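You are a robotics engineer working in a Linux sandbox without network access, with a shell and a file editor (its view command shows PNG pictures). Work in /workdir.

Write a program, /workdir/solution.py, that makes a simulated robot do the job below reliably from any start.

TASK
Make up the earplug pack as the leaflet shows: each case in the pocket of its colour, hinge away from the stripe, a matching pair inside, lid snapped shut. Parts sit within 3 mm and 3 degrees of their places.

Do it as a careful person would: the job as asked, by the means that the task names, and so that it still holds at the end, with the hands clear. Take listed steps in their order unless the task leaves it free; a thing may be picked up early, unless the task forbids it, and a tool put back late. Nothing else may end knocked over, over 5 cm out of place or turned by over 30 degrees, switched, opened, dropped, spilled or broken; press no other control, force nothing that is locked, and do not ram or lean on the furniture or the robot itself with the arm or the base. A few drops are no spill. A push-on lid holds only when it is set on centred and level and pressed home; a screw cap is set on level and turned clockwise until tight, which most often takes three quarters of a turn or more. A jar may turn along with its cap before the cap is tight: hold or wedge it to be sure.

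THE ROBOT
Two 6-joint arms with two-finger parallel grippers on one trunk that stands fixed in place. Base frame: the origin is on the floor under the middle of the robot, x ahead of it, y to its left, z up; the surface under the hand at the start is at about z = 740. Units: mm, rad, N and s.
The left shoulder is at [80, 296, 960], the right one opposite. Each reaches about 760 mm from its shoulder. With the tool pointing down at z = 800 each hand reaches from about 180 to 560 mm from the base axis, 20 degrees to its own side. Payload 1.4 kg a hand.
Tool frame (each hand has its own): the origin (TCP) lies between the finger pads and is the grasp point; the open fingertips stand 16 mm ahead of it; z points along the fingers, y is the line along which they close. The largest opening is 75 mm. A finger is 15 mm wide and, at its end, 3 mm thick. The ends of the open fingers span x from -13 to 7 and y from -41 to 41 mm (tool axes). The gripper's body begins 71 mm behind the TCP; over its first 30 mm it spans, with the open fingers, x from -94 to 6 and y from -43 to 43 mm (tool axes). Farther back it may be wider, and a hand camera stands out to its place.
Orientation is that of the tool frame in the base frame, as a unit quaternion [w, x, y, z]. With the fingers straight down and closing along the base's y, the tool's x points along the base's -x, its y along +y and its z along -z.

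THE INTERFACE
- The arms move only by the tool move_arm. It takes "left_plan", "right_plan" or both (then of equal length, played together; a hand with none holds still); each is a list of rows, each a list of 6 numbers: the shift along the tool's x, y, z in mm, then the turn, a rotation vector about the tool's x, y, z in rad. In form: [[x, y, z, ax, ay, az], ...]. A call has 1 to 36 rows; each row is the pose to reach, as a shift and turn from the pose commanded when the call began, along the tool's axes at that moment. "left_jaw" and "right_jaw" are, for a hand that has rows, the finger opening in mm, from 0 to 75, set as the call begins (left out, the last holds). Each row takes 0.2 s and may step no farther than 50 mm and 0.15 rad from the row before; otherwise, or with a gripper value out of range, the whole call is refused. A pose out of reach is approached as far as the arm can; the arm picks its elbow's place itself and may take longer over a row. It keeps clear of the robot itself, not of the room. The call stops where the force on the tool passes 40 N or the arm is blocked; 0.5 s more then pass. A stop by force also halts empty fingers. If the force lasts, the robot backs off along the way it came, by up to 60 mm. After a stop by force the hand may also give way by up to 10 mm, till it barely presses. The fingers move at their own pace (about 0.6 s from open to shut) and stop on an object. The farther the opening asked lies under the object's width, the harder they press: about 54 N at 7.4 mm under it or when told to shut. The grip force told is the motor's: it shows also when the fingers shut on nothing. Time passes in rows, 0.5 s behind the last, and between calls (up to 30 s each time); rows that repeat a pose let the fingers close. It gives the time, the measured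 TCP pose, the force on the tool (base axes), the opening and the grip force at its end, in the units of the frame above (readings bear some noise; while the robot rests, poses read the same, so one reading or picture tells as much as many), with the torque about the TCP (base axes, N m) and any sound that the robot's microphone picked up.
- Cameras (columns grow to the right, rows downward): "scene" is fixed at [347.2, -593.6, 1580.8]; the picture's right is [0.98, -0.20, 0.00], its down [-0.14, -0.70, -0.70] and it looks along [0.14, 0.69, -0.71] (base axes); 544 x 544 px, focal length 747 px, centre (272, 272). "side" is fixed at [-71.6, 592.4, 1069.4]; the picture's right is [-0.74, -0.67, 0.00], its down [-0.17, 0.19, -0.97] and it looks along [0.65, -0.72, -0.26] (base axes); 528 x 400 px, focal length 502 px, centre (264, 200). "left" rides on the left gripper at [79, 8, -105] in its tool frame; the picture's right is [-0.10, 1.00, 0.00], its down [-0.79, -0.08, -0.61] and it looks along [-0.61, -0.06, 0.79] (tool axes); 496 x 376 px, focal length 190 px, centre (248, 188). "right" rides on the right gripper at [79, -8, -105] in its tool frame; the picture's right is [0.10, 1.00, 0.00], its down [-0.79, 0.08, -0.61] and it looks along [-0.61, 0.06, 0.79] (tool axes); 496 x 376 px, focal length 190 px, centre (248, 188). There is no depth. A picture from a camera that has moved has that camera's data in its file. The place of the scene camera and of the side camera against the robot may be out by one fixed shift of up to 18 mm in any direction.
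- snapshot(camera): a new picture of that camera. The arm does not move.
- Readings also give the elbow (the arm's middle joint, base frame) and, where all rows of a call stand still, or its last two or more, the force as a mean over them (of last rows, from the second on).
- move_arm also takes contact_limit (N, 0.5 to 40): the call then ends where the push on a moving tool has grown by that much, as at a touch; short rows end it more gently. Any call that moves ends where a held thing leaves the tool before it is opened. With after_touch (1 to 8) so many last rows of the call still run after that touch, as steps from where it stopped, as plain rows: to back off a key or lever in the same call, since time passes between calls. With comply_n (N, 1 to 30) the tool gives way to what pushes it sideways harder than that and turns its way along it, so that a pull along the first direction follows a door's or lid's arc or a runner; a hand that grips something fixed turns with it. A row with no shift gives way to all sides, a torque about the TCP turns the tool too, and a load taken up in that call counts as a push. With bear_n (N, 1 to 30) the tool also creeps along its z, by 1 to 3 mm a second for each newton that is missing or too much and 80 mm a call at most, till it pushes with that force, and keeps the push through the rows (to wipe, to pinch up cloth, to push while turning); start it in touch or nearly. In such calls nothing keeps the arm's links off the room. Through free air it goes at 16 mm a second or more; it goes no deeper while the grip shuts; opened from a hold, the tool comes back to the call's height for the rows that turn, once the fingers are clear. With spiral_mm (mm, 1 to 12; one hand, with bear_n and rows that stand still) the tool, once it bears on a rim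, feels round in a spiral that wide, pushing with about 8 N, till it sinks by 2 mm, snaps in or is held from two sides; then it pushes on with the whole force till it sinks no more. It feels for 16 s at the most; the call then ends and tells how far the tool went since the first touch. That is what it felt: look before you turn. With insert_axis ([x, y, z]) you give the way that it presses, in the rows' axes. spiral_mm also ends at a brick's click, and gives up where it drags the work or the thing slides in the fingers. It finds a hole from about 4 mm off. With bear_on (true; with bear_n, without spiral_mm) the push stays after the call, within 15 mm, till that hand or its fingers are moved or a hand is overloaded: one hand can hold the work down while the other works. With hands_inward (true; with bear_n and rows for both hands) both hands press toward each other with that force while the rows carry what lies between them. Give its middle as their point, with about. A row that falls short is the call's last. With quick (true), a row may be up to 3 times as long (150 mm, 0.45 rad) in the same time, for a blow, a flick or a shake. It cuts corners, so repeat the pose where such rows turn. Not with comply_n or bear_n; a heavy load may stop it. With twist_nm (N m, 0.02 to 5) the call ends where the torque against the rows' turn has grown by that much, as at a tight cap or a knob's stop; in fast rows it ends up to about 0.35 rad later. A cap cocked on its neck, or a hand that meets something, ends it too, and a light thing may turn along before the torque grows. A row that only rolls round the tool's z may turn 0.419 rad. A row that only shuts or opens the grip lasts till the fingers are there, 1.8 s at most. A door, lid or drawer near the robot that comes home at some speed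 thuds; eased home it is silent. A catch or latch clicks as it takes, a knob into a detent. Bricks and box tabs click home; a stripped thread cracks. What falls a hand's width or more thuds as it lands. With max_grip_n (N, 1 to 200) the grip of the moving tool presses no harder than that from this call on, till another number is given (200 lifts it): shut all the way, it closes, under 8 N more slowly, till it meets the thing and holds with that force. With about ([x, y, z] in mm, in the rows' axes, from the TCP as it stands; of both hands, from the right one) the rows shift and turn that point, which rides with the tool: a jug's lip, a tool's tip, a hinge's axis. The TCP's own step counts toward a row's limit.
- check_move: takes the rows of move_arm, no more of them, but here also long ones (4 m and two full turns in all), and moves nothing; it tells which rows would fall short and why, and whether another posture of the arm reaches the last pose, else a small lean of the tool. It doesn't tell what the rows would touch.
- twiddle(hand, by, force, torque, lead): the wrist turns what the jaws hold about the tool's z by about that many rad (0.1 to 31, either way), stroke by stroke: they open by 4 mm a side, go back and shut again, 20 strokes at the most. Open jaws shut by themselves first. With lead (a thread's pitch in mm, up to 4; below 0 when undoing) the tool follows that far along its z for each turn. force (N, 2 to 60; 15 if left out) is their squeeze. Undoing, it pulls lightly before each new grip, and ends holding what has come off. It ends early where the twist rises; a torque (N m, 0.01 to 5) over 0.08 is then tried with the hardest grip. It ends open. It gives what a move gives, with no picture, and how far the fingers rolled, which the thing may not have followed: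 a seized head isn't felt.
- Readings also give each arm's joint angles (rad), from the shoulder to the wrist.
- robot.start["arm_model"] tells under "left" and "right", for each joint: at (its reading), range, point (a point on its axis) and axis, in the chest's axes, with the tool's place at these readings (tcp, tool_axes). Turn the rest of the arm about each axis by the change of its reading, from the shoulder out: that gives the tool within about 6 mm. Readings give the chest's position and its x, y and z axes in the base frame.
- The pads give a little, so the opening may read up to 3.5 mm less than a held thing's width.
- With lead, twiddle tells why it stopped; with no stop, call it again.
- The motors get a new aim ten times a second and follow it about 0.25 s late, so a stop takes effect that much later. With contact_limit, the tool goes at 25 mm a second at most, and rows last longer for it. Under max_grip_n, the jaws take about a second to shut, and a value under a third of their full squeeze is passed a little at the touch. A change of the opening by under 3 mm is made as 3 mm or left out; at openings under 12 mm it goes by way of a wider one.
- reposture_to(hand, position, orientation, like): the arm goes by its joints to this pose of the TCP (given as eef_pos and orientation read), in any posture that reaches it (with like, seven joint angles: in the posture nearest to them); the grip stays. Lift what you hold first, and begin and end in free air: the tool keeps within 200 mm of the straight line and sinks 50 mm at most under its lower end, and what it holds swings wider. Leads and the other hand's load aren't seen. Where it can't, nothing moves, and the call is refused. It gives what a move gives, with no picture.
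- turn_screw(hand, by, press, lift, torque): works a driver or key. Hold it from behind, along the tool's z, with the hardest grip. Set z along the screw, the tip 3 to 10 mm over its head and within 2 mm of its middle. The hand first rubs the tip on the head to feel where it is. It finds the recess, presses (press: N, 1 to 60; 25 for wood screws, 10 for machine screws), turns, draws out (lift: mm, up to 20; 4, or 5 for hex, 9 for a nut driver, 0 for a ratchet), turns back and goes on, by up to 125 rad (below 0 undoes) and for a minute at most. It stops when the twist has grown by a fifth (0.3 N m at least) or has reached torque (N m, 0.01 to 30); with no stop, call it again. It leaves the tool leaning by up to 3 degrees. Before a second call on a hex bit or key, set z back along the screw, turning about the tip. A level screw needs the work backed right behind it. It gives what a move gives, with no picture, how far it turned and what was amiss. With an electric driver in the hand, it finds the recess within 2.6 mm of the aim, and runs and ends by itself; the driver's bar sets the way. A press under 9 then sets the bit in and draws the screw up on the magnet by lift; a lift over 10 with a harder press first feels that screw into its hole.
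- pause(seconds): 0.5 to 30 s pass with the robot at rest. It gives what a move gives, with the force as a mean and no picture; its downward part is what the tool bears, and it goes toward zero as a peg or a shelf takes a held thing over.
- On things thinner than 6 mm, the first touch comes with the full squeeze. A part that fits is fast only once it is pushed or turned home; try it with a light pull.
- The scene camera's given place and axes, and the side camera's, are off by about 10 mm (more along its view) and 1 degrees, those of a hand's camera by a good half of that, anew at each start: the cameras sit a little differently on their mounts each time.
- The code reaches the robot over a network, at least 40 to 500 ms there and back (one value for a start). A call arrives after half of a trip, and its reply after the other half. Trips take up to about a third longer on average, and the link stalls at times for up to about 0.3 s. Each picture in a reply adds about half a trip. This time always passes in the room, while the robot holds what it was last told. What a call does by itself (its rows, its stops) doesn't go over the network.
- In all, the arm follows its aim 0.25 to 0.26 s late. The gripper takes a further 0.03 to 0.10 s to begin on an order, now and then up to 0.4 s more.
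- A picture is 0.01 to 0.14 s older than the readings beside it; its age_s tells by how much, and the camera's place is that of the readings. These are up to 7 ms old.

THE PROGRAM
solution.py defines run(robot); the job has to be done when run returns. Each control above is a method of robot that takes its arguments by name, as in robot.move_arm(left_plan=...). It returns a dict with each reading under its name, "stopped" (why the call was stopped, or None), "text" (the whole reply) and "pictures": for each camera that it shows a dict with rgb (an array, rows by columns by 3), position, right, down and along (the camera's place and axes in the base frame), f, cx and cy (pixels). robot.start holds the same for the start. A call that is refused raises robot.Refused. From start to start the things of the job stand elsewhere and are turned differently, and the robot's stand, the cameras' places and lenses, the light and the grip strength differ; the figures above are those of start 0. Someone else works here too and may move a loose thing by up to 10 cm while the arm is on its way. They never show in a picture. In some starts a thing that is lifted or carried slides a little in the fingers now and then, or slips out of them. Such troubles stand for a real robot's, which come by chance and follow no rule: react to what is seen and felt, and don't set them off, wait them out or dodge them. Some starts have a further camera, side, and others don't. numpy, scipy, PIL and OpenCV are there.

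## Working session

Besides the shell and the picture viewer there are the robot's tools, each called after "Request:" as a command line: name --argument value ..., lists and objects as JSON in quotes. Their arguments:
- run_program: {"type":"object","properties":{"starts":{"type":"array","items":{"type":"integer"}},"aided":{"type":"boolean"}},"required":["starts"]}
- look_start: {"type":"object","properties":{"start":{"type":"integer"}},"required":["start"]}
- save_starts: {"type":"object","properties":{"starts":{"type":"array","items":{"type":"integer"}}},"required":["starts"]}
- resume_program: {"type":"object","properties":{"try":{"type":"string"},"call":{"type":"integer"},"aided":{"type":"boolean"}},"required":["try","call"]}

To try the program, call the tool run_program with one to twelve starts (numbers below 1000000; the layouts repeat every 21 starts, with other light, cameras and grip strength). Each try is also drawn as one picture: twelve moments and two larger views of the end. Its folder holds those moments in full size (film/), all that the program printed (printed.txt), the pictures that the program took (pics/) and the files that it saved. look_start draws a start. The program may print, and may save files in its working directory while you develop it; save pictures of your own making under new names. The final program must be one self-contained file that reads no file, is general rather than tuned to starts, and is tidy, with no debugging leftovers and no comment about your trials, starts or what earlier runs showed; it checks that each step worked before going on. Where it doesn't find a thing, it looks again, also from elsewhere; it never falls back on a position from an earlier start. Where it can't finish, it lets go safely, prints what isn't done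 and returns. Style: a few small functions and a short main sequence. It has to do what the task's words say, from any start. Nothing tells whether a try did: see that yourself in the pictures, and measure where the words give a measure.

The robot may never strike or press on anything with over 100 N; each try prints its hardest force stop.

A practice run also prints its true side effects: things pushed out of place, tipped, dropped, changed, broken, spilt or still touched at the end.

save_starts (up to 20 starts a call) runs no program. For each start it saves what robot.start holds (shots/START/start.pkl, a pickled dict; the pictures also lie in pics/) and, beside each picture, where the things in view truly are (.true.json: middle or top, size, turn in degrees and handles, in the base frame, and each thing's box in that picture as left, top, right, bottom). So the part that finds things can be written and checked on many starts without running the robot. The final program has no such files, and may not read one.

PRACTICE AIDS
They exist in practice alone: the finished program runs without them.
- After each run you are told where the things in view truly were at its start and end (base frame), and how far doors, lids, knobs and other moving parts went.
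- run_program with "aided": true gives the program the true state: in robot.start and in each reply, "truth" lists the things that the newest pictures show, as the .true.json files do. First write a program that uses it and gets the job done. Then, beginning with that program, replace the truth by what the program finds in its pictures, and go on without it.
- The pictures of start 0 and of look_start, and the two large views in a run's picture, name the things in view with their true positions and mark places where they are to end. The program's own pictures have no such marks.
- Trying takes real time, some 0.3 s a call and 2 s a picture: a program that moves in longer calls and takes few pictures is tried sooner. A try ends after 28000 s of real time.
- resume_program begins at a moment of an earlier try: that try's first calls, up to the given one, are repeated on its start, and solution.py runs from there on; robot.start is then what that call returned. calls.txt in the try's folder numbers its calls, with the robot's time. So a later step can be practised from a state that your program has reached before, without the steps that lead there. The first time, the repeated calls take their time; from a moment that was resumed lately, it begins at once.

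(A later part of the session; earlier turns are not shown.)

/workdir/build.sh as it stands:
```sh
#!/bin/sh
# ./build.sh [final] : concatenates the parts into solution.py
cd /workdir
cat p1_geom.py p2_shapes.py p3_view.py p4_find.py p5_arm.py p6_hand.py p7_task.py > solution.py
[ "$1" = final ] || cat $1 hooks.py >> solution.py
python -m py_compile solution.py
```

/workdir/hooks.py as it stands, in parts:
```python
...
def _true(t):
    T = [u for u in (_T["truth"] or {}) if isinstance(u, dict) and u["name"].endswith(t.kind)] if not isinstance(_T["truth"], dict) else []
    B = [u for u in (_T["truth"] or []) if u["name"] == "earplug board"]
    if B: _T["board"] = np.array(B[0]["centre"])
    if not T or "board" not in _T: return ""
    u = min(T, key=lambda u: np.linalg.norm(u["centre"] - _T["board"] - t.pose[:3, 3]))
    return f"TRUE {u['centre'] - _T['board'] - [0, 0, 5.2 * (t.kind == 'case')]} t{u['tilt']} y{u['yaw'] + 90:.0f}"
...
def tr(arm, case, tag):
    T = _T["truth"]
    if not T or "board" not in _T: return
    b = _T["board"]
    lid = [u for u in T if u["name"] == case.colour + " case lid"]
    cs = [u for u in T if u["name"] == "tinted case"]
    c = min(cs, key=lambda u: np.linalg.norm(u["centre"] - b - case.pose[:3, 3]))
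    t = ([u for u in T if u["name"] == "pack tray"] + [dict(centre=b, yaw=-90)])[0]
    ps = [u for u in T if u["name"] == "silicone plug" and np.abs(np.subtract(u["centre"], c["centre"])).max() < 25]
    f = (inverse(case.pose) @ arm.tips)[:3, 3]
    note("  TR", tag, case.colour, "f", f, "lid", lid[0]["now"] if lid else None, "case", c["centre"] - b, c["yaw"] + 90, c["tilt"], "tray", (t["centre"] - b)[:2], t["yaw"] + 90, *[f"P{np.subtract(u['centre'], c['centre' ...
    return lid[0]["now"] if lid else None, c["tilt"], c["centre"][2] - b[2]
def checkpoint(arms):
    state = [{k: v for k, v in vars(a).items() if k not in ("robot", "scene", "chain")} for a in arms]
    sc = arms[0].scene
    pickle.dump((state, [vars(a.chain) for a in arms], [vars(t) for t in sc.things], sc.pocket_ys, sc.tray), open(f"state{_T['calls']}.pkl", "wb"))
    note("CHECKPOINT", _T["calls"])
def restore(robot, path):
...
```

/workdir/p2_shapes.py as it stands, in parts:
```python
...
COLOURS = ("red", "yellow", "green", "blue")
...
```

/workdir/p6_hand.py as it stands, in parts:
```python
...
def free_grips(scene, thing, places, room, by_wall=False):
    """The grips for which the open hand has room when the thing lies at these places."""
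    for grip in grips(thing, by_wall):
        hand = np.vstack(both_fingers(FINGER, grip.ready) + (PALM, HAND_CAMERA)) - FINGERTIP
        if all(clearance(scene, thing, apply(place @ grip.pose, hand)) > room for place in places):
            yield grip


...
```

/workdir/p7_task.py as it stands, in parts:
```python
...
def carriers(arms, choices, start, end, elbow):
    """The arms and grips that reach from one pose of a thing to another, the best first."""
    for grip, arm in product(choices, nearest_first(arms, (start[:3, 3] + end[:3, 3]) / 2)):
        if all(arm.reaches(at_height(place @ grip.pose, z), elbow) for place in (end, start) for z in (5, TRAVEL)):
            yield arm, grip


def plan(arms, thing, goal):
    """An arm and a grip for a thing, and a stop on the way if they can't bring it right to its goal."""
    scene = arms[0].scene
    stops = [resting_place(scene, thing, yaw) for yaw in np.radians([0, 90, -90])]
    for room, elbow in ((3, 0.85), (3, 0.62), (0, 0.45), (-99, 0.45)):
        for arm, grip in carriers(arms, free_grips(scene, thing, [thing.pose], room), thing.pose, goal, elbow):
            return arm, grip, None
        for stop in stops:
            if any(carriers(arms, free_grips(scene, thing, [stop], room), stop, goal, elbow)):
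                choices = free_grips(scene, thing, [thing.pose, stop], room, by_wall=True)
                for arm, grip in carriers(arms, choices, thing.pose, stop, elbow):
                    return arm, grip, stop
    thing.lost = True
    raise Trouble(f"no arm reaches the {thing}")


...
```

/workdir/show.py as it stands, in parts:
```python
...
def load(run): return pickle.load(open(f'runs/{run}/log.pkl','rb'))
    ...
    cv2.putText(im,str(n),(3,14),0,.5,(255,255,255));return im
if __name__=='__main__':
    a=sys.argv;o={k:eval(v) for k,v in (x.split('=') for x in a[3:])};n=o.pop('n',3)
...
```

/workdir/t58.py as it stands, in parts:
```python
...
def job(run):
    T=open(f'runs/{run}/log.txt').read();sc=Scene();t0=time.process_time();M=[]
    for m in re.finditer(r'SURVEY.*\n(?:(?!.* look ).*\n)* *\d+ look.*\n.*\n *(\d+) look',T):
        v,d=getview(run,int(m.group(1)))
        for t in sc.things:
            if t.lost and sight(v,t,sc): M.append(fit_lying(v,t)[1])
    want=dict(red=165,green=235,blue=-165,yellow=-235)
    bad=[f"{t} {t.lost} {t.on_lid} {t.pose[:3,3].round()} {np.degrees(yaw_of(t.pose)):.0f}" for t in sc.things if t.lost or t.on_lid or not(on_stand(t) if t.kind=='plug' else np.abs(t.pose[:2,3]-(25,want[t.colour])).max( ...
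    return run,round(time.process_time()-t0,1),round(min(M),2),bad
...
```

```bash
cd /workdir && python - <<'E'
import re
s=open('p7_task.py').read()
old='''    for room, elbow in ((3, 0.85), (3, 0.62), (0, 0.45), (-99, 0.45)):
'''
new='''    for room, elbow, one_stop in ((3, 0.85, True), (3, 0.62, True), (0, 0.45, True), (0, 0.45, False), (-99, 0.45, False)):
'''
assert old in s
s=s.replace(old,new)
old='''            if any(carriers(arms, free_grips(scene, thing, [stop], room), stop, goal, elbow)):
'''
new='''            if not one_stop or any(carriers(arms, free_grips(scene, thing, [stop], room), stop, goal, elbow)):
'''
assert old in s
s=s.replace(old,new)
open('p7_task.py','w').write(s)
E
./build.sh
(time python t61.py 60) 2>&1 | tail -20
for s in 1029 1030 1032; do echo == $s; python pl.py 038_start$s | cut -c1-700; done
```

```text
240 fail 0 wall 91 steps [  0  94 142   4] tight 0 straight 0

real	2m48.176s
user	4m42.962s
sys	0m0.176s
== 1029
3 156: y9 x0 0°; | 178: y4 x0 1° r45; | 180: y3 x0 2° r45; | 182: y3 x0 1° r45; | 185: y4 x-1 4° r45; | 196: y3 x-1 1° r45; y-9 x2 1°; | 438: y4 x-1 1° r45; y-9 x2 1°; L-0 | 458: y4 x-1 1° r45; y-9 x2 1°; | 494: y4 x-1 1° r45; y-9 x2 1°; L-0 | 500: y4 x-1 1° r45; y-9 x2 1°;
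2 234: y9 x-3 -1°; | 252: y9 x-3 -1°; y-6 x0 -1° r15; | 261: y10 x-3 -1°; y-5 x1 0° r15; | 438: y10 x-3 -1°; y-6 x-1 1°; | 456: y9 x-3 -1°; y-6 x-1 2°; L-0 | 475: y9 x-3 -1°; y-6 x-1 2°; | 479: y9 x-3 -1°; y-6 x-1 2°; L-0 | 490: y9 x-3 -1°; y-6 x-1 2°; | 494: y9 x-3 -1°; y-6 x-1 2°; L-0 | 504: y9 x-3 -1°; y-6 x-1 2°; | 506: y9 x-3 -1°; y-6 x-1 2°; L-0 | 508: y9 x-3 -1°; y-6 x-1 2°;
1 329: y7 x-2 -1°; | 361: y8 x-2 -2°; y-7 x0 -2°; | 438: y8 x-2 -1°; y-7 x0 -1°; | 473: y8 x-2 1°; y-7 x0 2°; L-0 | 490: y8 x-2 2°; y-7 x0 2°; L-0 | 494: y8 x-2 2°; y-7 x0 2°; | 500: y8 x-2 2°; y-7 x0 2°; L-0
0 389: y3 x-1 0° r45; | 422: y9 x0 -3°; y-7 x0 1°; | 438: y9 x0 -3°; y-7 x0 2°; | 473: y9 x0 -3°; y-7 x0 3°; | 490: y9 x0 0°; y-6 x0 5°; L-0 | 494: y9 x0 0°; y-6 x0 5°; | 504: y9 x0 0°; y-6 x0 5°; L-0
== 1030
3 162: y7 x0 -1°; | 190: y7 x0 0°; | 208: y7 x-1 0°; y-8 x-1 -1°; | 516: y7 x2 0°; y-8 x2 0°; L-0 | 532: y7 x2 0°; y-8 x2 0°; | 565: y7 x2 0°; y-8 x2 0°; L-0 | 571: y7 x2 0°; y-8 x2 0°;
2 257: y7 x1 -1°; | 296: y7 x0 0° r1; | 310: y7 x0 -7°; y-8 x0 -4°; | 516: y6 x0 -6°; y-8 x0 -3°; | 530: y6 x-1 -5°; y-8 x0 -4°; L-0 | 548: y6 x-1 -5°; y-8 x0 -4°; | 551: y6 x-1 -5°; y-8 x0 -4°; L-0 | 562: y6 x-1 -5°; y-8 x0 -4°; | 565: y6 x-1 -5°; y-8 x0 -4°; L-0 | 576: y6 x-1 -5°; y-8 x0 -4°;
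1 329: y6 x-1 -1° r13; | 341: y6 x0 0°; | 362: y5 x0 1°; | 380: y5 x0 1°; y-10 x-1 -1°; | 516: y5 x0 1°; y-10 x-1 -2°; | 546: y6 x0 1°; y-9 x-1 -2°; L-0 | 565: y6 x0 1°; y-9 x-1 -2°; | 567: y6 x0 1°; y-9 x-1 -2°; L-0 | 569: y6 x0 1°; y-9 x-1 -2°; | 571: y6 x0 1°; y-9 x-1 -2°; L-0
0 438: y6 x1 -1° r12; | 489: y7 x-2 -1°; y-10 x0 -3°; | 539: y7 x-2 0°; y-10 x0 -3°; | 560: y8 x-3 1°; y-9 x0 -3°; L-0 | 565: y8 x-3 1°; y-9 x0 -3°; | 576: y8 x-3 1°; y-9 x0 -3°; L-0
== 1032
3 142: y8 x0 -1°; | 167: y8 x0 -1°; y-7 x0 -2°; | 395: y4 x1 0° r33; y-7 x0 0°; L-0 | 410: y4 x1 1° r35; y-7 x1 1°; L-0 | 412: y4 x1 1° r35; y-7 x1 1°; | 442: y4 x1 0° r37; y-7 x1 0°; | 447: y4 x1 0° r37; y-7 x1 0°; L-0 | 453: y4 x1 0° r37; y-7 x1 0°;
2 188: y8 x1 5°; | 230: y9 x1 4°; y-7 x-2 -1°; | 395: y8 x1 4°; y-7 x-3 0°; | 410: y8 x2 7°; y-7 x-2 3°; L-0 | 427: y8 x1 7°; y-7 x-2 3°; | 430: y8 x1 7°; y-7 x-2 3°; L-0 | 442: y8 x2 7°; y-7 x-2 3°; | 447: y8 x2 7°; y-7 x-2 3°; L-0 | 457: y8 x2 7°; y-7 x-2 3°;
1 253: y8 x2 -12°; | 279: y4 x1 -10° r37; | 282: y3 x1 -11° r45; | 287: y3 x0 -10° r45; | 300: y5 x-1 -9° r45; | 315: y5 x-1 -9° r45; y-8 x-2 -1°; | 425: y4 x0 -9° r45; y-9 x-1 -1°; L-0 | 447: y4 x0 -9° r45; y-9 x-1 -1°; | 449: y4 x0 -9° r45; y-9 x-1 -1°; L-0 | 451: y4 x0 -9° r45; y-9 x-1 -1°; | 453: y4 x0 -9° r45; y-9 x-1 -1°; L-0
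0 355: y1 x-3 -1° r45; | 382: y6 x-2 4° r23; y-6 x0 6°; | 442: y8 x-2 3°; y-6 x1 7°; L-0 | 447: y8 x-2 3°; y-6 x1 7°; | 457: y8 x-2 3°; y-6 x1 7°; L-0
```

```bash
cd /workdir && ls -d runs/03[1-4]* && cat e18.py && echo ---------- && cat e19.py
```

```text
runs/031_start22
runs/032_start21
runs/033_start21
runs/034_start21

_corners, _parts = Thing.corners, Thing.parts
def corners(self, change=0.0):
    if self.kind != "pair": return _corners(self, change)
    return np.vstack([PLUG + [0, side * (self.lid + 100 * change), 0] for side in (1, -1)])
Thing.corners = corners
Thing.parts = lambda self: [np.arange(96), np.arange(96, 192)] if self.kind == "pair" else _parts(self)
GRIPS["pair"] = Grip(20.8, 38, 22.8, 35, (1.5, 1.5, 0.8))
LANDINGS["pair"] = Landing((1.4, 0.6, 3), 0, 1.5, (2.2, 1.0, 1.0))
HIGH = 0.4
def grips(thing, by_wall=False):
    for lean in np.radians([18, 23, 28, 33, 38, 43] if thing.kind == "pair" else [28, 33, 38, 43]):
        yield replace(GRIPS[thing.kind], pose=pose((-8.5, 0, HIGH if thing.kind == "pair" else -0.8), hand_axes(lean)))
def truths(arm, colour, tag):
    T = _T["truth"]; b = _T["board"]; y = arm.scene.pocket_ys[colour]
    c = [u for u in T if u["name"] == "tinted case" and abs(u["centre"][1] - b[1] - y) < 15 and abs(u["centre"][0] - b[0] - 35) < 15]
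    ref = c[0]["centre"] if c and arm.tips[0, 3] > -10 else b + [-50, 0, 0]
    ps = sorted((u for u in T if u["name"] == "silicone plug" and np.abs(np.subtract(u["centre"], ref)[:2]).max() < 18), key=lambda u: -u["centre"][1])
    print(tag, *["%d,%d,%d:%d/%d" % (*np.subtract(u["centre"], ref), u["yaw"] + 90, u["tilt"]) for u in ps], *([f"C{c[0]['centre'][2]-b[2]:.0f}:{c[0]['yaw']+90:.0f}/{c[0]['tilt']}"] if c and arm.tips[0, 3] > -10 else []), end=" | ")
_lg = let_go
def let_go(arm, thing, grip, place):
    if thing.kind != "pair": return _lg(arm, thing, grip, place)
    truths(arm, thing.colour, f"down z{arm.tips[2,3]:.1f} y{arm.tips[1,3]-place[1,3]:.1f} w{arm.opening:.1f}")
    arm.set_fingers(arm.opening + 2.8); arm.look(); truths(arm, thing.colour, f"open w{arm.opening:.1f}")
    thing.pose = place; arm.lower(-9); rise(arm)
def fill(arms, colour):
    scene = arms[0].scene; place = flat_pose(-50, 0, PLUG_RADIUS); plugs = scene.plugs[colour]
    for plug, side in zip(plugs, (1, -1)):
        spot = place @ flat_pose(0, 9.3 * side, 0)
        arm, grip = next(carriers(arms, grips(plug), plug.pose, spot, 0.85))
        carry(take_turn(arms, arm), plug, grip, None, spot)
    for plug in plugs: plug.lost = True
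    pair = Thing("pair", colour, place, 9.3)
    goal = lambda: scene.pocket(colour) @ pose((0.6, 0, CASE_FLOOR + 5.4))
    arm, grip = next(carriers(arms, grips(pair), pair.pose, goal(), 0.85))
    take_turn(arms, arm)
    travel(arm, pair.pose @ grip.pose, opening=grip.ready); pair.pose = fit_lying(arm.look(), pair)[0].pose
    print("\n", colour, arm.side, end=" "); truths(arm, colour, "laid")
    grip = pick(arm, pair, grip); pair.lid = 5.5
    rise(arm); grip = replace(grip, pose=look_at_held(arm, pair, grip)); truths(arm, colour, f"held w{arm.opening:.1f}")
    put(arm, pair, grip, goal)
    view = view_from(arms, (50, scene.pocket_ys[colour], 55)); truths(arm, colour, "in")
    for plug, side in zip(plugs, (1, -1)): plug.lost, plug.placed, plug.pose = False, True, goal() @ flat_pose(0, 5.5 * side, 0)
def fit_lying(view, thing, search=0):
    seen, share = fit_thing([view], thing, [6, 6, 0, 0, 0, 0.2, 0.005], search)
    return replace(seen, lid=thing.lid), (2 * share + overlap(view, seen)) / 3
def run(robot):
    arms = restore(robot, STATE); scene = arms[0].scene
    _T["board"] = np.array(BOARD)
    for colour in COLOURS:
        try: fill(arms, colour)
        except Trouble as e: print("TROUBLE", e); return
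    print()
    for colour in COLOURS:
        print(attempt(shut_case, arms, colour) or "", end=""); truths(arms[0] if not arms[0].parked else arms[1], colour, colour)
STATE, BOARD = "/workdir/runs/025_start21/state126.pkl", (510., 80, 751)
----------

def run(robot):
    def jaw(w, **o):
        r = robot.move_arm(left_plan=[[0] * 6] * 5, left_jaw=w, **o)
        print(f"{w}{'m' if o else ''}>{r['left_gripper_width']:.1f}/{r['left_grip_force']:.0f}", end=" ")
        return r
    print(robot.start["left_gripper_width"])
    jaw(23.5); jaw(0, max_grip_n=10); print()
    jaw(24.0); jaw(0, max_grip_n=10); print()
    jaw(19.0); jaw(22.8); jaw(18.0); jaw(22.8); print()
    jaw(30); jaw(19.0, max_grip_n=200); jaw(22.8); jaw(19.5); jaw(23.2);  print()
    jaw(30); jaw(28.2); jaw(26.9); jaw(25.5);r = jaw(24.3); print(r["text"][-400:])
```

```bash
cd /workdir && for r in 031_start22 032_start21 033_start21 034_start21; do echo == $r; cat runs/$r/printed.txt | cut -c1-600; done; grep -n "TROUBLE" runs/034_start21/log.txt | head; tail -40 runs/034_start21/log.txt | cut -c1-170
```

```text
== 031_start22
20 z16.0 y0.2 w28.1 g0 | 20 z14.2 y-0.4 w25.2 g0 | 20 z14.1 y-0.3 w24.8 g0 | 20 z12.5 y-0.2 w24.6 g0 | 20 z10.6 y-0.1 w23.9 g0 | 20 z9.8 y-0.0 w23.7 g0 | 
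33 z16.8 y0.1 w27.7 g0 | 33 z15.1 y-0.0 w27.7 g0 | 33 z13.3 y-0.4 w24.6 g0 | 33 z11.9 y0.2 w24.1 g0 | 33 z11.0 y0.1 w23.9 g0 | 33 z9.5 y0.4 w23.1 g0 | 
== 032_start21

 red left laid -2,12,6:0/0 -2,-8,6:0/0 | held w21.8 -1,8,43:0/1 -2,-4,43:-1/1 | down z11.8 y0.1 w21.8 0,5,2:0/0 0,-6,2:-1/1 C9:0/0 | open w21.8 0,5,2:0/1 0,-6,2:-1/1 C9:0/0 | in C9:0/0 | TROUBLE the yellow plug isn't where it was
== 033_start21
21.8
23.5>21.8/8 0m>21.8/8 
24.0>24.8/0 0m>21.8/6 
19.0>21.8/6 22.8>21.8/6 18.0>21.8/6 22.8>21.8/6 
30>29.9/0 19.0m>21.4/13 22.8>21.4/14 19.5>21.4/14 23.2>21.4/13 
30>30.3/0 28.2>27.5/0 26.9>27.5/0 25.5>24.5/0 24.3>24.5/0 0.7]
right_mean force: [-0.21, 0.06, 0.06]
right_wrist_torque: [0.02, 0.03, -0.02]
right_gripper_width: 15.6
right_grip_force: 0.0
right_joint angles: [-0.103, 0.209, 0.0, 1.721, 1.112, 1.524, -0.108]
right_elbow: [133.8, -308.0, 1218.0]
left joints allow a turn about the tool's z of: [2.618, -1.571]
chest position: [0.0, -0.0, 959.8]
chest axes: [[1.0, 0.0, 0.0], [0.0, 1.0, 0.0], [0.0, 0.0, 1.0]]
== 034_start21

 red left laid -1,11,6:0/0 -1,-7,6:0/0 | TROUBLE the red pair has slipped out
       red plug (-71.6,-108.0,14.5|r0.0 p-0.0 y-0.1) d[0.5 0.  0. ] lid 147 sh 0.96 ov 0.79 TRUE [ -72. -108.   15.] t0 y0
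  21 l 8r (-80.5,-107.4,14.2|r-0.1 p28.1 y-0.1) dq[ -4  57  30 -87   3   7] miss[ 0  2 -7  6  0  0] w21.4 F[-1  0 -1] 
  22 look (-80.2,-106.3,13.6|r0.0 p27.9 y-0.0) jump[ 0.3  1.1 -0.6] sh 0.84 chi 2.0 tray[0.6 0. ] c1.0
       red plug (-70.8,-108.0,14.5|r0.0 p0.0 y-0.9) d[0.8 0.  0. ] lid 147 sh 0.96 ov 0.80 TRUE [ -72. -108.   15.] t0 y0
  23 l 6r (-78.7,-107.7,14.0|r-0.5 p28.0 y-0.0) dq[ 0  0  0 -5 -6  0] miss[ 2  0  0  3 -1  0] w21.4 F[ 1 -1  0] 
  24 look (-79.2,-108.4,14.0|r-0.5 p28.1 y-0.2) jump[-0.5 -0.7  0. ] sh 0.84 chi 1.4 tray[0.7 0. ] c1.0
       red plug (-71.0,-108.0,14.5|r0.0 p0.0 y0.0) d[0.5 0.1 0. ] lid 147 sh 1.00 ov 0.78 TRUE [ -72. -108.   15.] t0 y0
  25 l 6r (-79.2,-108.4,14.0|r-0.5 p28.1 y-0.2) dq[0 0 0 0 0 0] miss[0 0 0 0 0 0] w10.9 F[0 0 0] 
SET_DOWN left red plug (-50.0,-9.3,5.7|r0.0 p-0.0 y-0.0)
  26 l 8r (-79.4,-108.7,46.4|r-0.4 p27.9 y-0.1) dq[ -1 -56 -37  92   0  -1] miss[ -1  -1   8 -11   0  -1] w10.9 F[0 0 1] 
  27 l 10r (-56.9,-9.8,45.7|r-0.1 p28.1 y0.2) dq[-206 -166  304 -193  -70 -201] miss[ 1 -1  6 -4  0 -4] w10.9 F[ 2 -1  0] 
  28 look (-56.3,-9.1,46.8|r-0.1 p28.2 y0.4) jump[0.6 0.7 1.1] sh 0.89 chi 1.1 tray[0.8 0. ] c1.3
       red plug (-48.7,-9.1,47.8|r-0.1 p0.1 y0.4) d[0.  0.  0.4] lid 147 sh 0.89 ov 0.52 TRUE [-49.  -9.  48.] t0 y1
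  29 l 9r (-56.9,-8.7,9.7|r0.1 p27.9 y0.1) dq[   3   77   43 -118   -1   -4] miss[ 2 -4  6 -5 -1  0] w10.9 F[-1  1  0] 
  30 l 6r (-58.3,-7.1,5.5|r0.5 p27.5 y0.2) dq[ 0 11  0  0  0  0] miss[1 1 0 0 0 0] w10.9 F[0 0 0] 
  31 l 3r (-58.3,-7.1,5.5|r0.5 p27.5 y0.2) dq[0 0 0 0 0 0] miss[0 0 0 0 0 0] w13.9 F[1 0 0] 
  32 l 7r (-55.9,-8.8,11.8|r-0.0 p28.2 y0.2) dq[  0 -19   0   0   0   0] miss[ 0 -4  0  0  0  0] w13.9 F[-1  0  0] 
  33 l 8r (-54.8,-8.8,45.5|r-0.2 p28.5 y0.2) dq[ -1 -71 -36 107   0  -1] miss[ 1  3 -4  8  0  1] w13.9 F[-3  1  0] 
  34 l 8r (-58.0,0.3,44.6|r0.2 p17.9 y-0.0) dq[ -56   92 -192  252 -109  -25] miss[ 0 -4  5 -3 -1  1] w37.7 F[-1  1  0] 
  35 look (-58.8,-0.6,44.1|r0.1 p17.9 y-0.1) jump[-0.7 -0.9 -0.5] sh 0.95 chi 0.9 tray[0.7 0. ] c0.8
       red pair (-51.0,1.9,5.7|r0.0 p0.0 y-0.7) d[-1.   1.9 -0. ] lid 533 sh 0.92 ov 0.78 
PICK left red pair
  36 l 6r (-58.6,1.0,43.8|r0.1 p18.2 y-0.6) dq[ -5 -11  16  -9  -5 -14] miss[-2 -4  2  5 -3 -2] w37.7 F[ 2 -1  1] 
  37 look (-58.7,0.8,43.9|r0.1 p18.2 y-0.7) jump[-0.1 -0.1  0. ] sh 0.95 chi 1.0 tray[0.6 0. ] c0.7
       red pair (-50.9,1.8,5.7|r0.0 p0.0 y-0.2) d[ 0.1 -0.  -0. ] lid 533 sh 0.92 ov 0.78 
  38 l 9r (-58.6,1.8,6.9|r-0.2 p18.0 y-0.3) dq[  -2   68   46 -111   -1    8] miss[ 2 -2  2  1  4  3] w37.7 F[0 0 0] 
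  39 look (-58.3,2.0,7.1|r-0.2 p18.0 y-0.2) jump[0.3 0.2 0.2] sh 0.91 chi 0.5 tray[0.5 0. ] c0.5
       red pair (-51.2,1.7,5.7|r0.0 p0.0 y-1.5) d[-0.3 -0.1  0. ] lid 533 sh 0.80 ov 0.70 
  40 l 6r (-60.1,1.9,6.9|r-0.3 p17.5 y-0.2) dq[ 0  0  0  5 -3  2] miss[ 0  0  0 -1  2  0] w37.7 F[ 0  0 -1] 
  41 look (-59.8,1.7,7.0|r-0.3 p17.6 y-0.2) jump[ 0.3 -0.2  0.1] sh 0.91 chi 0.6 tray[0.6 0. ] c0.7
       red pair (-51.2,1.9,5.7|r0.0 p0.0 y0.9) d[-0.3  0.1  0. ] lid 533 sh 0.82 ov 0.69 
  42 l 6r (-59.8,1.8,7.0|r-0.3 p17.6 y-0.3) dq[0 0 0 0 2 0] miss[0 0 0 0 2 2] w37.7 F[0 0 0] 
  43 look (-59.7,1.7,7.1|r-0.3 p17.6 y-0.3) jump[ 0.1 -0.1  0. ] sh 0.91 chi 0.6 tray[0.6 0. ] c0.7
       red pair (-51.1,2.0,5.7|r0.0 p0.0 y0.3) d[-0.2  0.1  0. ] lid 533 sh 0.80 ov 0.69 
  44 l 6r (-59.7,1.7,7.1|r-0.3 p17.6 y-0.3) dq[0 0 0 0 1 0] miss[0 0 0 0 1 0] w37.7 F[-1  1  0] 
  45 look (-59.7,1.8,7.1|r-0.3 p17.6 y-0.3) jump[0. 0. 0.] sh 0.91 chi 0.5 tray[0.6 0. ] c0.7
       red pair (-50.8,1.9,5.7|r0.0 p0.0 y0.6) d[ 0.1  0.1 -0. ] lid 533 sh 0.84 ov 0.67 
  46 l 6r (-60.1,0.9,7.1|r-0.4 p17.6 y-0.3) dq[0 0 0 0 0 0] miss[-2  0  0  0  0 -2] w20.7 F[ 0 -1  1] 
  47 l 8r (-60.9,-1.9,46.3|r-0.8 p17.4 y-0.5) dq[ -1 -72 -46 117   0  -1] miss[-3  0  5 -5  9 -1] w0.0 F[-1  0  0] 
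  48 look (-60.8,-1.3,46.1|r-0.8 p17.4 y-0.5) jump[ 0.1  0.7 -0.3] sh 0.94 chi 0.9 tray[0.6 0. ] c1.1
```

```bash
cd /workdir && grep -n "GRIPS\[\"pair\"\]\|^HIGH\|set_fingers(arm.opening\|set_fingers(grip.release" runs/032_start21/solution.py; sed -n '/^PUT left red pair/,/^PICK/p' runs/032_start21/log.txt | cut -c1-170 | tail -22; head -3 runs/033_start21/calls.txt; cat runs/033_start21/calls.txt | tail -22 | cut -c1-150 | head -4
```

```text
951:    arm.set_fingers(grip.release)
1281:GRIPS["pair"] = Grip(21.4, 38, 22.8, 10, (1.5, 1.5, 0.8))
1283:HIGH = -0.3
1297:    arm.set_fingers(arm.opening + 1.5); arm.look(); truths(arm, thing.colour, f"open w{arm.opening:.1f}")
PUT left red pair
  43 l 11r (28.8,81.8,44.4|r-0.3 p18.4 y-0.0) dq[-241  169 -295   79  -64 -232] miss[ 1 -1  0 -3  1  0] w21.8 F[-4  1 -1] 
  44 look (29.1,82.2,45.2|r-0.3 p18.4 y0.0) jump[0.2 0.5 0.9] sh 0.95 chi 1.0 tray[ 0.5 -0. ] c1.0
  45 l 7r (29.7,81.6,22.8|r-0.3 p18.5 y-0.0) dq[  2  37  34 -73   0   0] miss[ 1  2  3 -5  0  0] w21.8 F[-4  2  0] 
  46 look (29.2,81.5,22.3|r-0.3 p18.5 y-0.1) jump[-0.5 -0.1 -0.5] sh 0.95 chi 0.9 tray[ 0.5 -0. ] c0.8
  47 l 9r (25.3,83.2,12.1|r0.1 p17.3 y0.0) dq[ 0 27  0  0  0  0] miss[1 5 0 0 0 0] w21.8 F[0 0 0] 
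  48 look (25.0,82.6,11.8|r0.1 p17.2 y-0.1) jump[-0.3 -0.6 -0.3] sh 0.92 chi 1.0 tray[ 0.4 -0. ] c1.0
  49 l 3r (25.0,82.6,11.8|r0.1 p17.2 y-0.1) dq[0 0 0 0 0 0] miss[0 0 0 0 0 0] w21.8 F[-1  0  0] 
  50 look (25.0,82.6,11.9|r0.1 p17.3 y-0.1) jump[-0. -0.  0.] sh 0.92 chi 0.8 tray[ 0.3 -0. ] c1.0
  51 l 8r (28.6,81.5,21.8|r-0.2 p18.4 y-0.1) dq[  0 -19   0   0   0   0] miss[ 0  2  1 -2  0  0] w21.8 F[ 3 -2  0] 
  52 l 7r (30.0,82.1,46.0|r-0.3 p18.7 y-0.1) dq[  0 -35 -34  69   0   0] miss[ 2  3 -2  5  0  2] w21.8 F[ 5 -1  2] 
  53 l 7r (51.2,82.6,56.4|r-0.0 p12.2 y0.1) dq[ -22  234 -481  360  -31  -14] miss[ 1  0  6 -2  0  0] w21.8 F[-9  2 -1] 
  55 pause 
  56 look (51.9,82.4,57.5|r-0.1 p12.4 y0.1) jump[ 0.7 -0.2  1.1] sh 0.96 chi 1.6 tray[ 0.2 -0. ] c0.9
PICK left yellow plug
1 3.5 s move_arm
2 7.1 s move_arm
3 7.3 s snapshot
163 292.2 s snapshot
164 294.4 s move_arm
165 294.6 s snapshot
166 296.7 s move_arm
```

```bash
cd /workdir && cat > t63.py <<'E'
"""plug changes per lid event"""
from show import *
def states(run):
    L=load(run);B=None;cur={};S=[]
    for d in L:
        if 'look' not in d: continue
        T=d['truth'] or []
        for u in T:
            if u['name']=='earplug board' and B is None: B=np.array(u['centre'])
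            if u['name']=='pack tray' and B is not None: cur['tray']=np.r_[np.subtract(u['centre'],B)[:2],u['yaw']+90]
        for c in [u for u in T if u['name']=='tinted case']:
            cb=np.array(c['centre'])-B
            if abs(cb[0]-35)>4 or abs(cb[1])>90: continue
            k=3-int(round((cb[1]+82.5)/55))
            ps=sorted(((*np.subtract(u['centre'],B)[1::-1],u['yaw']+90,u['tilt']) for u in T if u['name']=='silicone plug' and np.abs(np.subtract(u['centre'],c['centre'])[:2]).max()<15 and u['centre'][2]-c['centre'][2]<4.5),reverse=True)
            if len(ps)==2: cur[k]=(np.r_[cb[1::-1],c['yaw']+90],np.array(ps,float))
        S.append((d['look'],dict(cur)))
    return S
def events(run):
    t=open(f'runs/{run}/log.txt').read().split('\n');n=0;ev=[];st=None
    import re
    for l in t:
        m=re.match(r' *(\d+) ',l)
        if m: n=int(m.group(1))
        if l.startswith('PLAN_LID'): st=[n,COLOURS.index(l.split()[1])]
        if l.startswith('CHECKPOINT') and st: ev.append((*st,n));st=None
    return ev
if __name__=='__main__':
  R=[]
  for pre in sys.argv[1:]:
    for f in sorted(glob.glob(f'runs/{pre}*/log.pkl')):
        run=f.split('/')[-2];S=states(run);E=events(run)
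        at=lambda n:[s for m,s in S if m<=n][-1]
        if len(E)<4: continue
        a,b=at(E[0][0]),S[-1][1]
        for k in range(4):
            if k in a and k in b:
                d=b[k][1]-a[k][1];dc=b[k][0]-a[k][0]
                if np.abs(d[:,2]).max()<20: R.append((k,*dc,*d[0],*d[1]))
  R=np.array(R)
  for k in range(4):
    A=R[R[:,0]==k];print(k,len(A),'case dy dx dyaw',A[:,1:4].mean(0).round(1),A[:,1:4].std(0).round(1))
    for j in (4,8): print('   plug dy dx dyaw',A[:,j:j+3].mean(0).round(1),A[:,j:j+3].std(0).round(1),A[:,j+2].astype(int))
E
python t63.py 035 038
```

```text
0 21 case dy dx dyaw [-0.5 -0.7 -0.1] [0.7 1.  0.4]
   plug dy dx dyaw [-0.8 -0.1  1. ] [1.1 1.  0.8] [0 1 2 1 0 1 2 2 1 1 2 1 0 0 0 1 1 0 1 0 3]
   plug dy dx dyaw [-0.5 -0.3  0.7] [0.6 1.4 0.9] [ 0  0  0  2  1 -1  1  2  0  0  0  1  0  1  2  2  2  1  0  0  1]
1 23 case dy dx dyaw [-0.8 -0.3  0.1] [0.8 0.8 0.7]
   plug dy dx dyaw [-1.5 -0.4  1.5] [1.3 1.  1.6] [ 0  0  1  4  1  2  0  1  1  0 -2  0  1  0  2  4  3  3  1  3  3  4  2]
   plug dy dx dyaw [-1.  -0.3  1.3] [0.7 0.7 1.6] [ 3  1  0  3  1  3  0 -1  3  0 -1  2  2  2  0 -2  4  0  1  2  4  1  3]
2 23 case dy dx dyaw [ 0.  -1.5  0. ] [0.8 1.  0.6]
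   plug dy dx dyaw [-0.3 -1.2  1.6] [1.7 0.9 1.7] [ 3  2  0  4  0  2  2  1  0  6  0  2  3  4  0 -1  0  3  0  1  1  1  3]
   plug dy dx dyaw [-0.1 -1.2  0.9] [0.9 0.9 1.8] [ 3  3  0  1 -1  2 -2  1  1  4  0  3  0  4 -1 -1  0 -2  0  2  2 -1  2]
3 23 case dy dx dyaw [ 0.3 -0.7  0. ] [0.6 1.1 0.7]
   plug dy dx dyaw [ 0.2 -0.6  1.5] [0.9 1.1 1.3] [ 5  1  0  1  1  2  0  1  1  1  1  0  2  3  2  2 -1  1  2  3  1  1  4]
   plug dy dx dyaw [ 0.4 -0.6  1.2] [0.6 1.1 1.7] [ 2  1  1  3  2  2  4  0  2 -2  1 -1 -2  4  0  2  1  4  0 -1  1  1  2]
```

```bash
cd /workdir && for r in runs/028* runs/029* runs/030*; do echo == $r; cat $r/printed.txt | cut -c1-900; done; tail -32 runs/030*/solution.py | cut -c1-200; grep -h "^  TR" runs/030*/log.txt | cut -c1-210 | head -40
```

```text
== runs/028_start22
before   t602 -1,70:4 -3,54:-1 -4,16:1 -2,1:0 -2,-41:0 -1,-54:1 -2,-97:0 -1,-112:0
ready    t610 -1,70:4 -3,54:-1 -4,16:1 -2,1:0 -2,-41:0 -1,-54:1 -2,-97:0 -1,-112:0
half     t614 -2,71:4 -4,55:-1 -5,16:1 -2,0:0 -3,-41:0 -2,-54:2 -3,-97:0 -2,-112:0
hold     t625 -2,71:4 -4,55:-1 -5,16:1 -2,1:0 -3,-41:0 -2,-54:2 -3,-97:0 -2,-112:0
hold     t636 -2,71:4 -4,55:-1 -5,16:1 -2,1:1 -3,-41:0 -2,-54:2 -3,-97:0 -2,-112:0
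hold     t647 -2,71:4 -4,55:-1 -5,16:1 -2,1:1 -3,-41:0 -2,-54:2 -3,-97:0 -2,-112:0
hold     t658 -2,71:4 -4,55:-1 -5,16:1 -2,1:1 -3,-41:0 -2,-54:2 -3,-97:0 -2,-112:0
swept    t664 -2,71:4 -4,55:-1 -5,16:1 -3,1:0 -3,-41:0 -2,-54:2 -3,-97:0 -2,-112:0
pressed  t668 -2,71:4 -4,55:-1 -5,16:1 -3,1:1 -3,-41:0 -2,-54:2 -3,-97:0 -2,-112:0
up       t672 -2,71:4 -4,55:-1 -5,16:1 -3,1:1 -3,-41:0 -2,-54:2 -3,-97:0 -2,-112:0
wait     t694 -2,71:4 -4,55:-1 -5,16:1 -3,1:1 -3,-41:0 -2,-54:2 -3,-97:0 -2,-112:0
wait     t715 -2,71:4 -4,55:-1 -5,16:1 -3,1:1 -3,-41:0 -2,-54:2 -3,-97:0 -2,-112:0
== runs/029_start22

 red to8 70:-1 54:-1 16:+1 0:+2 -41:+1 -54:+2 -97:+1 -112:-1 | to27 69:+1 -41:-1 | 
 yellow to8 15:-1 -41:+1 -54:+1 -112:-1 | to14 15:+1 0:+1 | 
 green to8 0:+1 -40:+2 -53:+3 -97:+1 | to14 -40:-1 -53:-2 | to20 -40:-1 | to27 -40:+1 -52:+1 | 
 blue to8 -111:+1 | to14 -96:+1 | 
== runs/030_start22
start(z44.6,8,tray-0.2) | touch(z12.6,8,tray-0.2) | up(z14.2,8,tray-0.2) | touch(z9.0,8,tray-0.2) | up(z12.5,8,tray-0.2) | touch(z9.0,8,tray-0.2) | up(z17.6,8,tray-0.2) | touch(z9.3,8,tray-0.2) | up(z19.1,8,tray-0.2) | 
touch(z9.9,8,tray-0.2) | press(z8.9,8,tray-0.2) 70:+1 16:+1 0:+1 -54:+1 -97:+1 | press(z8.9,8,tray-0.2) | press(z8.9,8,tray-0.2) | hold(z9.3,8,tray-0.1) | hold(z9.5,8,tray-0.1) | hold(z9.6,8,tray-0.1) | 
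slide(z9.8,8,tray-0.1) | slide(z9.0,8,tray-0.1) | slide(z7.5,8,tray-0.2) 70:+1 0:+2 | slide(z7.6,8,tray0.4) -41:+1 -55:+2 -97:+1 -112:-1 | 
    f = (inverse(case.pose) @ arm.tips)[:3, 3]
    note("  TR", tag, case.colour, "f", f, "lid", lid[0]["now"] if lid else None, "case", c["centre"] - b, c["yaw"] + 90, c["tilt"], "tray", (t["centre"] - b)[:2], t["yaw"] + 90, *[f"P{np.subtract(u['
    return lid[0]["now"] if lid else None, c["tilt"], c["centre"][2] - b[2]
def checkpoint(arms):
    state = [{k: v for k, v in vars(a).items() if k not in ("robot", "scene", "chain")} for a in arms]
    sc = arms[0].scene
    pickle.dump((state, [vars(a.chain) for a in arms], [vars(t) for t in sc.things], sc.pocket_ys, sc.tray), open(f"state{_T['calls']}.pkl", "wb"))
    note("CHECKPOINT", _T["calls"])
def restore(robot, path):
    state, chains, things, ys, tray = pickle.load(open(path, "rb"))
    scene = Scene(); scene.pocket_ys, scene.tray = ys, tray; arms = []
    for t, v in zip(scene.things, things): vars(t).update(v)
    for s, c in zip(state, chains):
        a = Arm.__new__(Arm); vars(a).update(s); a.robot, a.scene, a.chain = robot, scene, Chain.__new__(Chain); vars(a.chain).update(c); arms.append(a)
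    return arms
_fm = fit_mount
def fit_mount(*a):
    out = _fm(*a); note("  mount share", round(out[1], 2), _d(difference(out[0], a[0]))); return out
_pi = plugs_in
def plugs_in(*a):
    out = _pi(*a); note("  PLUGS", np.array(out)); return out
_at = attempt
def attempt(step, arms, subject, *a):
    out = _at(step, arms, subject, *a)
    if isinstance(subject, str):
        tr(arms[0], arms[0].scene.cases[subject], getattr(step, "nm", "")); checkpoint(arms)
    return out
_run = run
def run(robot):
    try: _run(_Robot(robot))
    except Exception: note(traceback.format_exc()); print(traceback.format_exc()[-300:])
    finally: pickle.dump(_LOG, open("log.pkl", "wb"))
```

```bash
cd /workdir && cat e17.py | head -50; grep -n "w2[0-9]" runs/031_start22/log.txt | cut -c1-150 | head -20
```

```text
def run(robot):
    arms = restore(robot, STATE)
    scene = arms[0].scene
    arm = take_turn(arms, arms[0])
    for lean in (20, 33):
        spot = scene.pocket("red") @ pose((-8, 0, 0), hand_axes(np.radians(lean)))
        travel(arm, spot, opening=16); arm.look()
        for z in (16.5, 15, 13.5, 12, 10.5, 9):
            def aim():
                arm.look(); return at_height(spot, z)
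            arm.go(aim(), pace=5)
            with suppress(Trouble): settle(arm, aim, weights_for((2, 0.7, 0.6)))
            arm.set_fingers(28, rows=4); w = arm.opening; arm.look(); t = arm.tips
            print(f"{lean} z{t[2,3]:.1f} y{t[1,3]-spot[1,3]:.1f} w{w:.1f} g{arm.reading['left_grip_force']:.0f}", end=" | ")
            arm.set_fingers(16, rows=4)
        print(); rise(arm)
STATE = "/workdir/runs/025_start22/state154.pkl"
9:   9 l 4r (27.6,83.0,16.3|r-0.1 p20.1 y-0.1) dq[0 0 0 0 0 0] miss[ 1  0 -1  0  0  0] w28.1 F[ 1 -1  0] 
25:  25 l 4r (28.1,82.1,14.2|r-0.2 p20.5 y-0.1) dq[0 0 0 0 0 0] miss[0 0 0 2 0 0] w25.2 F[-4  2  0] 
33:  33 l 4r (26.2,83.4,13.6|r-0.0 p19.7 y0.1) dq[0 0 0 0 0 0] miss[ 2  0 -2  0  0  0] w24.8 F[-1  0  0] 
39:  39 l 4r (27.6,82.0,12.5|r0.0 p20.2 y-0.1) dq[0 0 0 0 0 0] miss[-1  0  0  0 -1  0] w24.6 F[0 0 0] 
47:  47 l 4r (27.3,82.4,10.6|r-0.0 p20.2 y-0.4) dq[0 0 0 0 0 0] miss[0 0 0 0 0 0] w23.9 F[0 0 0] 
63:  63 l 4r (25.9,82.5,9.8|r0.0 p19.9 y-0.1) dq[0 0 0 0 0 0] miss[0 0 0 0 0 0] w23.7 F[ 3 -1  0] 
76:  76 l 4r (26.1,82.9,16.9|r-1.6 p31.8 y0.1) dq[0 0 0 0 0 0] miss[0 0 0 0 0 0] w27.7 F[1 0 0] 
86:  86 l 4r (29.4,82.4,15.5|r2.0 p34.6 y0.1) dq[0 0 0 0 0 0] miss[ 0  0  1  0  0 -2] w27.7 F[0 0 0] 
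94:  94 l 4r (26.3,81.4,13.3|r0.5 p33.1 y0.2) dq[0 0 0 0 0 0] miss[-2  0  0  0  0  0] w24.6 F[0 0 0] 
102: 102 l 4r (27.2,82.9,12.0|r0.5 p33.5 y0.2) dq[0 0 0 0 0 0] miss[ 0  0  0  0  0 -2] w24.1 F[0 0 0] 
116: 116 l 4r (24.3,82.9,11.0|r-2.2 p31.0 y0.3) dq[0 0 0 0 0 0] miss[0 0 0 0 0 0] w23.9 F[1 0 0] 
126: 126 l 4r (26.2,82.3,9.5|r-1.5 p32.1 y-0.1) dq[0 0 0 0 0 0] miss[-2  0  0  0  0  0] w23.1 F[1 0 1] 
```

```bash
cd /workdir && cat e20.py; cat t50.py; ls -d runs/036* runs/037*; python t50.py 036 2>&1 | tail -30; python t50.py 037 2>&1 | tail -30
```

```text
# drop tests on the bare board
SETTINGS = {"G": (9, -8.5, 1.5, 8), "H": (4, -6, 1.5, 8), "I": (0, -3.5, 1.5, 8), "J": (4, -6, 2.3, 8), "K": (0, -3.5, 2.3, 8), "L": (7, -8.5, 0.7, 8)}
def true_plug(near):
    T = _T["truth"]; b = _T["board"]
    u = min((u for u in T if u["name"] == "silicone plug"), key=lambda u: np.linalg.norm(u["centre"] - b - near))
    return [*(u["centre"] - b), u["yaw"] + 90, u["tilt"]]
def run(robot):
    scene = Scene(); arms = [Arm(robot, "left", scene), Arm(robot, "right", scene)]
    for arm in arms: attempt(survey, arms, arm)
    arm = nearest_first(arms, (0, 0, 0))[0]; take_turn(arms, arm)
    plug = min((t for t in scene.things if t.kind == "plug"), key=lambda t: abs(t.pose[1, 3] - 60 * arm.sign))
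    rows = []; names = list(SETTINGS); rng = np.random.default_rng(int(robot.start["left_eef_pos"][0] * 10))
    for k in range(60):
        name = names[k % 6]; nose, gx, gz, squeeze = SETTINGS[name]
        try:
            if plug.lost: search(arms, plug)
            grip = pick(arm, plug, replace(GRIPS["plug"], squeeze=squeeze, pose=pose((gx, 0, gz), hand_axes(np.radians(28)))))
            rise(arm, 30); held = look_at_held(arm, plug, grip); w = arm.opening
            target = at_height(flat_pose(-38, 0, 0) @ pose(axes=turn([0, np.radians(nose), 0])) @ held, 9.7)
            arm.go(shifted(target, [0, 0, 10]), pace=8); arm.look()
            for _ in range(3):
                arm.lower(arm.tips[2, 3] - 9.7); arm.look()
                if arm.tips[2, 3] < 10.6: break
            a = true_plug(arm.tips[:3, 3]); tips = arm.tips
            arm.set_fingers(14); arm.lower(-8); rise(arm, 40); plug.pose = flat_pose(-40, 0, PLUG_RADIUS)
            sight(arm.look(), plug, scene); b = true_plug(tips[:3, 3])
            rows.append((name, tips, held, w, a, b, plug.pose))
        except Trouble as e:
            note("TROUBLE", name, e); rows.append((name, str(e))); plug.lost = True; arm.set_fingers(21); rise(arm)
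        pickle.dump(rows, open("drops.pkl", "wb"))
import pickle,glob,sys,numpy as np
np.set_printoptions(precision=1,suppress=True,linewidth=200)
R=sum((pickle.load(open(f,'rb')) for r in sys.argv[1:] for f in glob.glob(f'runs/{r}*/drops.pkl')),[])
for n in sorted({r[0] for r in R}):
    S=[r for r in R if r[0]==n and len(r)>2];bad=[r[1] for r in R if r[0]==n and len(r)==2]
    a=np.array([r[4] for r in S]);b=np.array([r[5] for r in S]);d=b-a;z=np.array([r[1][2,3] for r in S]);roll=np.abs(d[:,1])>2.5
    hy=np.degrees([np.arctan2(-r[1][0,1],r[1][1,1]) for r in S]);vy=np.degrees([np.arctan2(-r[6][0,1],r[6][1,1]) for r in S])
    g=(np.abs(b[:,3])<20)&(np.abs(a[:,3])<20);e=(b[:,3]-hy)[g]
    print(n,len(S),'z %.1f±%.1f'%(z.mean(),z.std()),'pz %.1f'%a[:,2].mean(),'held %.1f±%.1f'%((a[:,3]-hy)[g].mean(),(a[:,3]-hy)[g].std()),'end %.1f±%.1f'%(e.mean(),e.std()),'>2.5:',(np.abs(e-np.median(e))>2.5).sum(),'of',g.sum(),'vis %.1f±%.1f'%((vy-hy).mean(),(vy-hy).std()),'dx %.1f±%.1f'%(d[:,0].mean(),d[:,0].std()),'rolls',(d[:,1]>2.5).sum(),(d[:,1]<-2.5).sum(),'w %.1f'%np.mean([r[3] for r in S]),len(bad),set(bad) or '')
runs/036_start10
runs/036_start3
runs/036_start5
runs/036_start6
runs/037_start10
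runs/037_start12
runs/037_start3
runs/037_start6
A 31 z 9.7±1.1 pz 8.2 held -0.2±8.3 end 0.2±1.4 >2.5: 1 of 19 vis -0.8±4.9 dx -3.1±2.1 rolls 4 8 w 10.5 9 {"the yellow plug isn't where it was"}
B 30 z 9.7±0.9 pz 7.5 held 0.8±12.7 end 0.0±3.9 >2.5: 3 of 17 vis 0.1±3.3 dx -4.2±2.5 rolls 2 3 w 10.5 10 {"the yellow plug isn't where it was"}
C 30 z 9.9±1.1 pz 6.9 held 1.2±8.5 end 0.7±1.1 >2.5: 1 of 18 vis -0.1±2.6 dx -2.6±1.6 rolls 4 4 w 10.4 10 {"the yellow plug isn't where it was"}
D 32 z 10.1±1.1 pz 9.0 held 0.5±0.8 end 0.7±1.8 >2.5: 3 of 21 vis 0.1±1.7 dx -1.2±1.3 rolls 11 3 w 10.3 8 {"the yellow plug isn't where it was"}
E 32 z 9.8±1.1 pz 8.3 held 0.5±6.7 end 0.4±1.8 >2.5: 3 of 18 vis 0.7±3.1 dx -3.3±1.6 rolls 6 5 w 10.6 8 {"the yellow plug isn't where it was"}
F 31 z 10.1±0.8 pz 6.9 held -0.1±8.0 end -0.4±1.8 >2.5: 4 of 20 vis -0.5±1.7 dx -3.5±2.4 rolls 6 3 w 10.5 9 {"the yellow plug isn't where it was"}
G 33 z 9.7±0.7 pz 6.5 held -0.4±5.5 end 1.2±2.7 >2.5: 1 of 9 vis 0.5±1.9 dx -3.0±2.0 rolls 3 5 w 10.3 7 {'the left arm stopped: stopped in row 6 (left hand): the held thing left the tool; the commanded pose is now the measured one', 'the fingers missed the yellow plug'}
H 33 z 9.6±0.8 pz 7.2 held -2.9±2.8 end -0.2±0.9 >2.5: 0 of 6 vis -0.4±2.3 dx -2.5±2.3 rolls 2 6 w 10.2 7 {'the fingers missed the yellow plug'}
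I 32 z 10.0±0.9 pz 8.2 held -0.5±1.0 end 1.3±1.5 >2.5: 1 of 5 vis 0.1±1.7 dx -1.3±1.3 rolls 6 4 w 10.3 8 {'the left arm stopped: stopped in row 6 (left hand): the held thing left the tool; the commanded pose is now the measured one', 'the fingers missed the yellow plug'}
J 13 z 9.8±0.7 pz 7.1 held -2.9±2.7 end 0.4±0.8 >2.5: 0 of 3 vis -0.3±1.0 dx -1.4±1.1 rolls 1 0 w 10.3 27 {'the fingers missed the green plug', 'the left arm stopped: stopped in row 4 (left hand): the held thing left the tool; the commanded pose is now the measured one', 'the left arm stopped: stopped in row 6 (left hand): the held thing left the tool; the commanded pose is now the measured one', 'the right arm stopped: stopped in row 4 (right hand): the held thing left the tool; the commanded pose is now the measured one', 'the fingers missed the yellow plug'}
K 17 z 9.6±0.8 pz 7.2 held 0.3±0.5 end 1.0±0.8 >2.5: 0 of 3 vis 0.2±0.9 dx -1.1±1.4 rolls 0 1 w 10.3 23 {'the fingers missed the green plug', 'the right arm stopped: stopped in row 6 (right hand): the held thing left the tool; the commanded pose is now the measured one', 'the left arm stopped: stopped in row 6 (left hand): the held thing left the tool; the commanded pose is now the measured one', 'the fingers missed the yellow plug', 'the left arm stopped: stopped in row 5 (left hand): the held thing left the tool; the commanded pose is now the measured one'}
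L 35 z 9.7±0.9 pz 7.4 held -5.9±3.8 end -0.0±1.6 >2.5: 2 of 11 vis 0.2±2.7 dx -2.3±1.5 rolls 5 7 w 10.4 5 {'the left arm stopped: stopped in row 5 (left hand): the held thing left the tool; the commanded pose is now the measured one', 'the fingers missed the yellow plug'}
```

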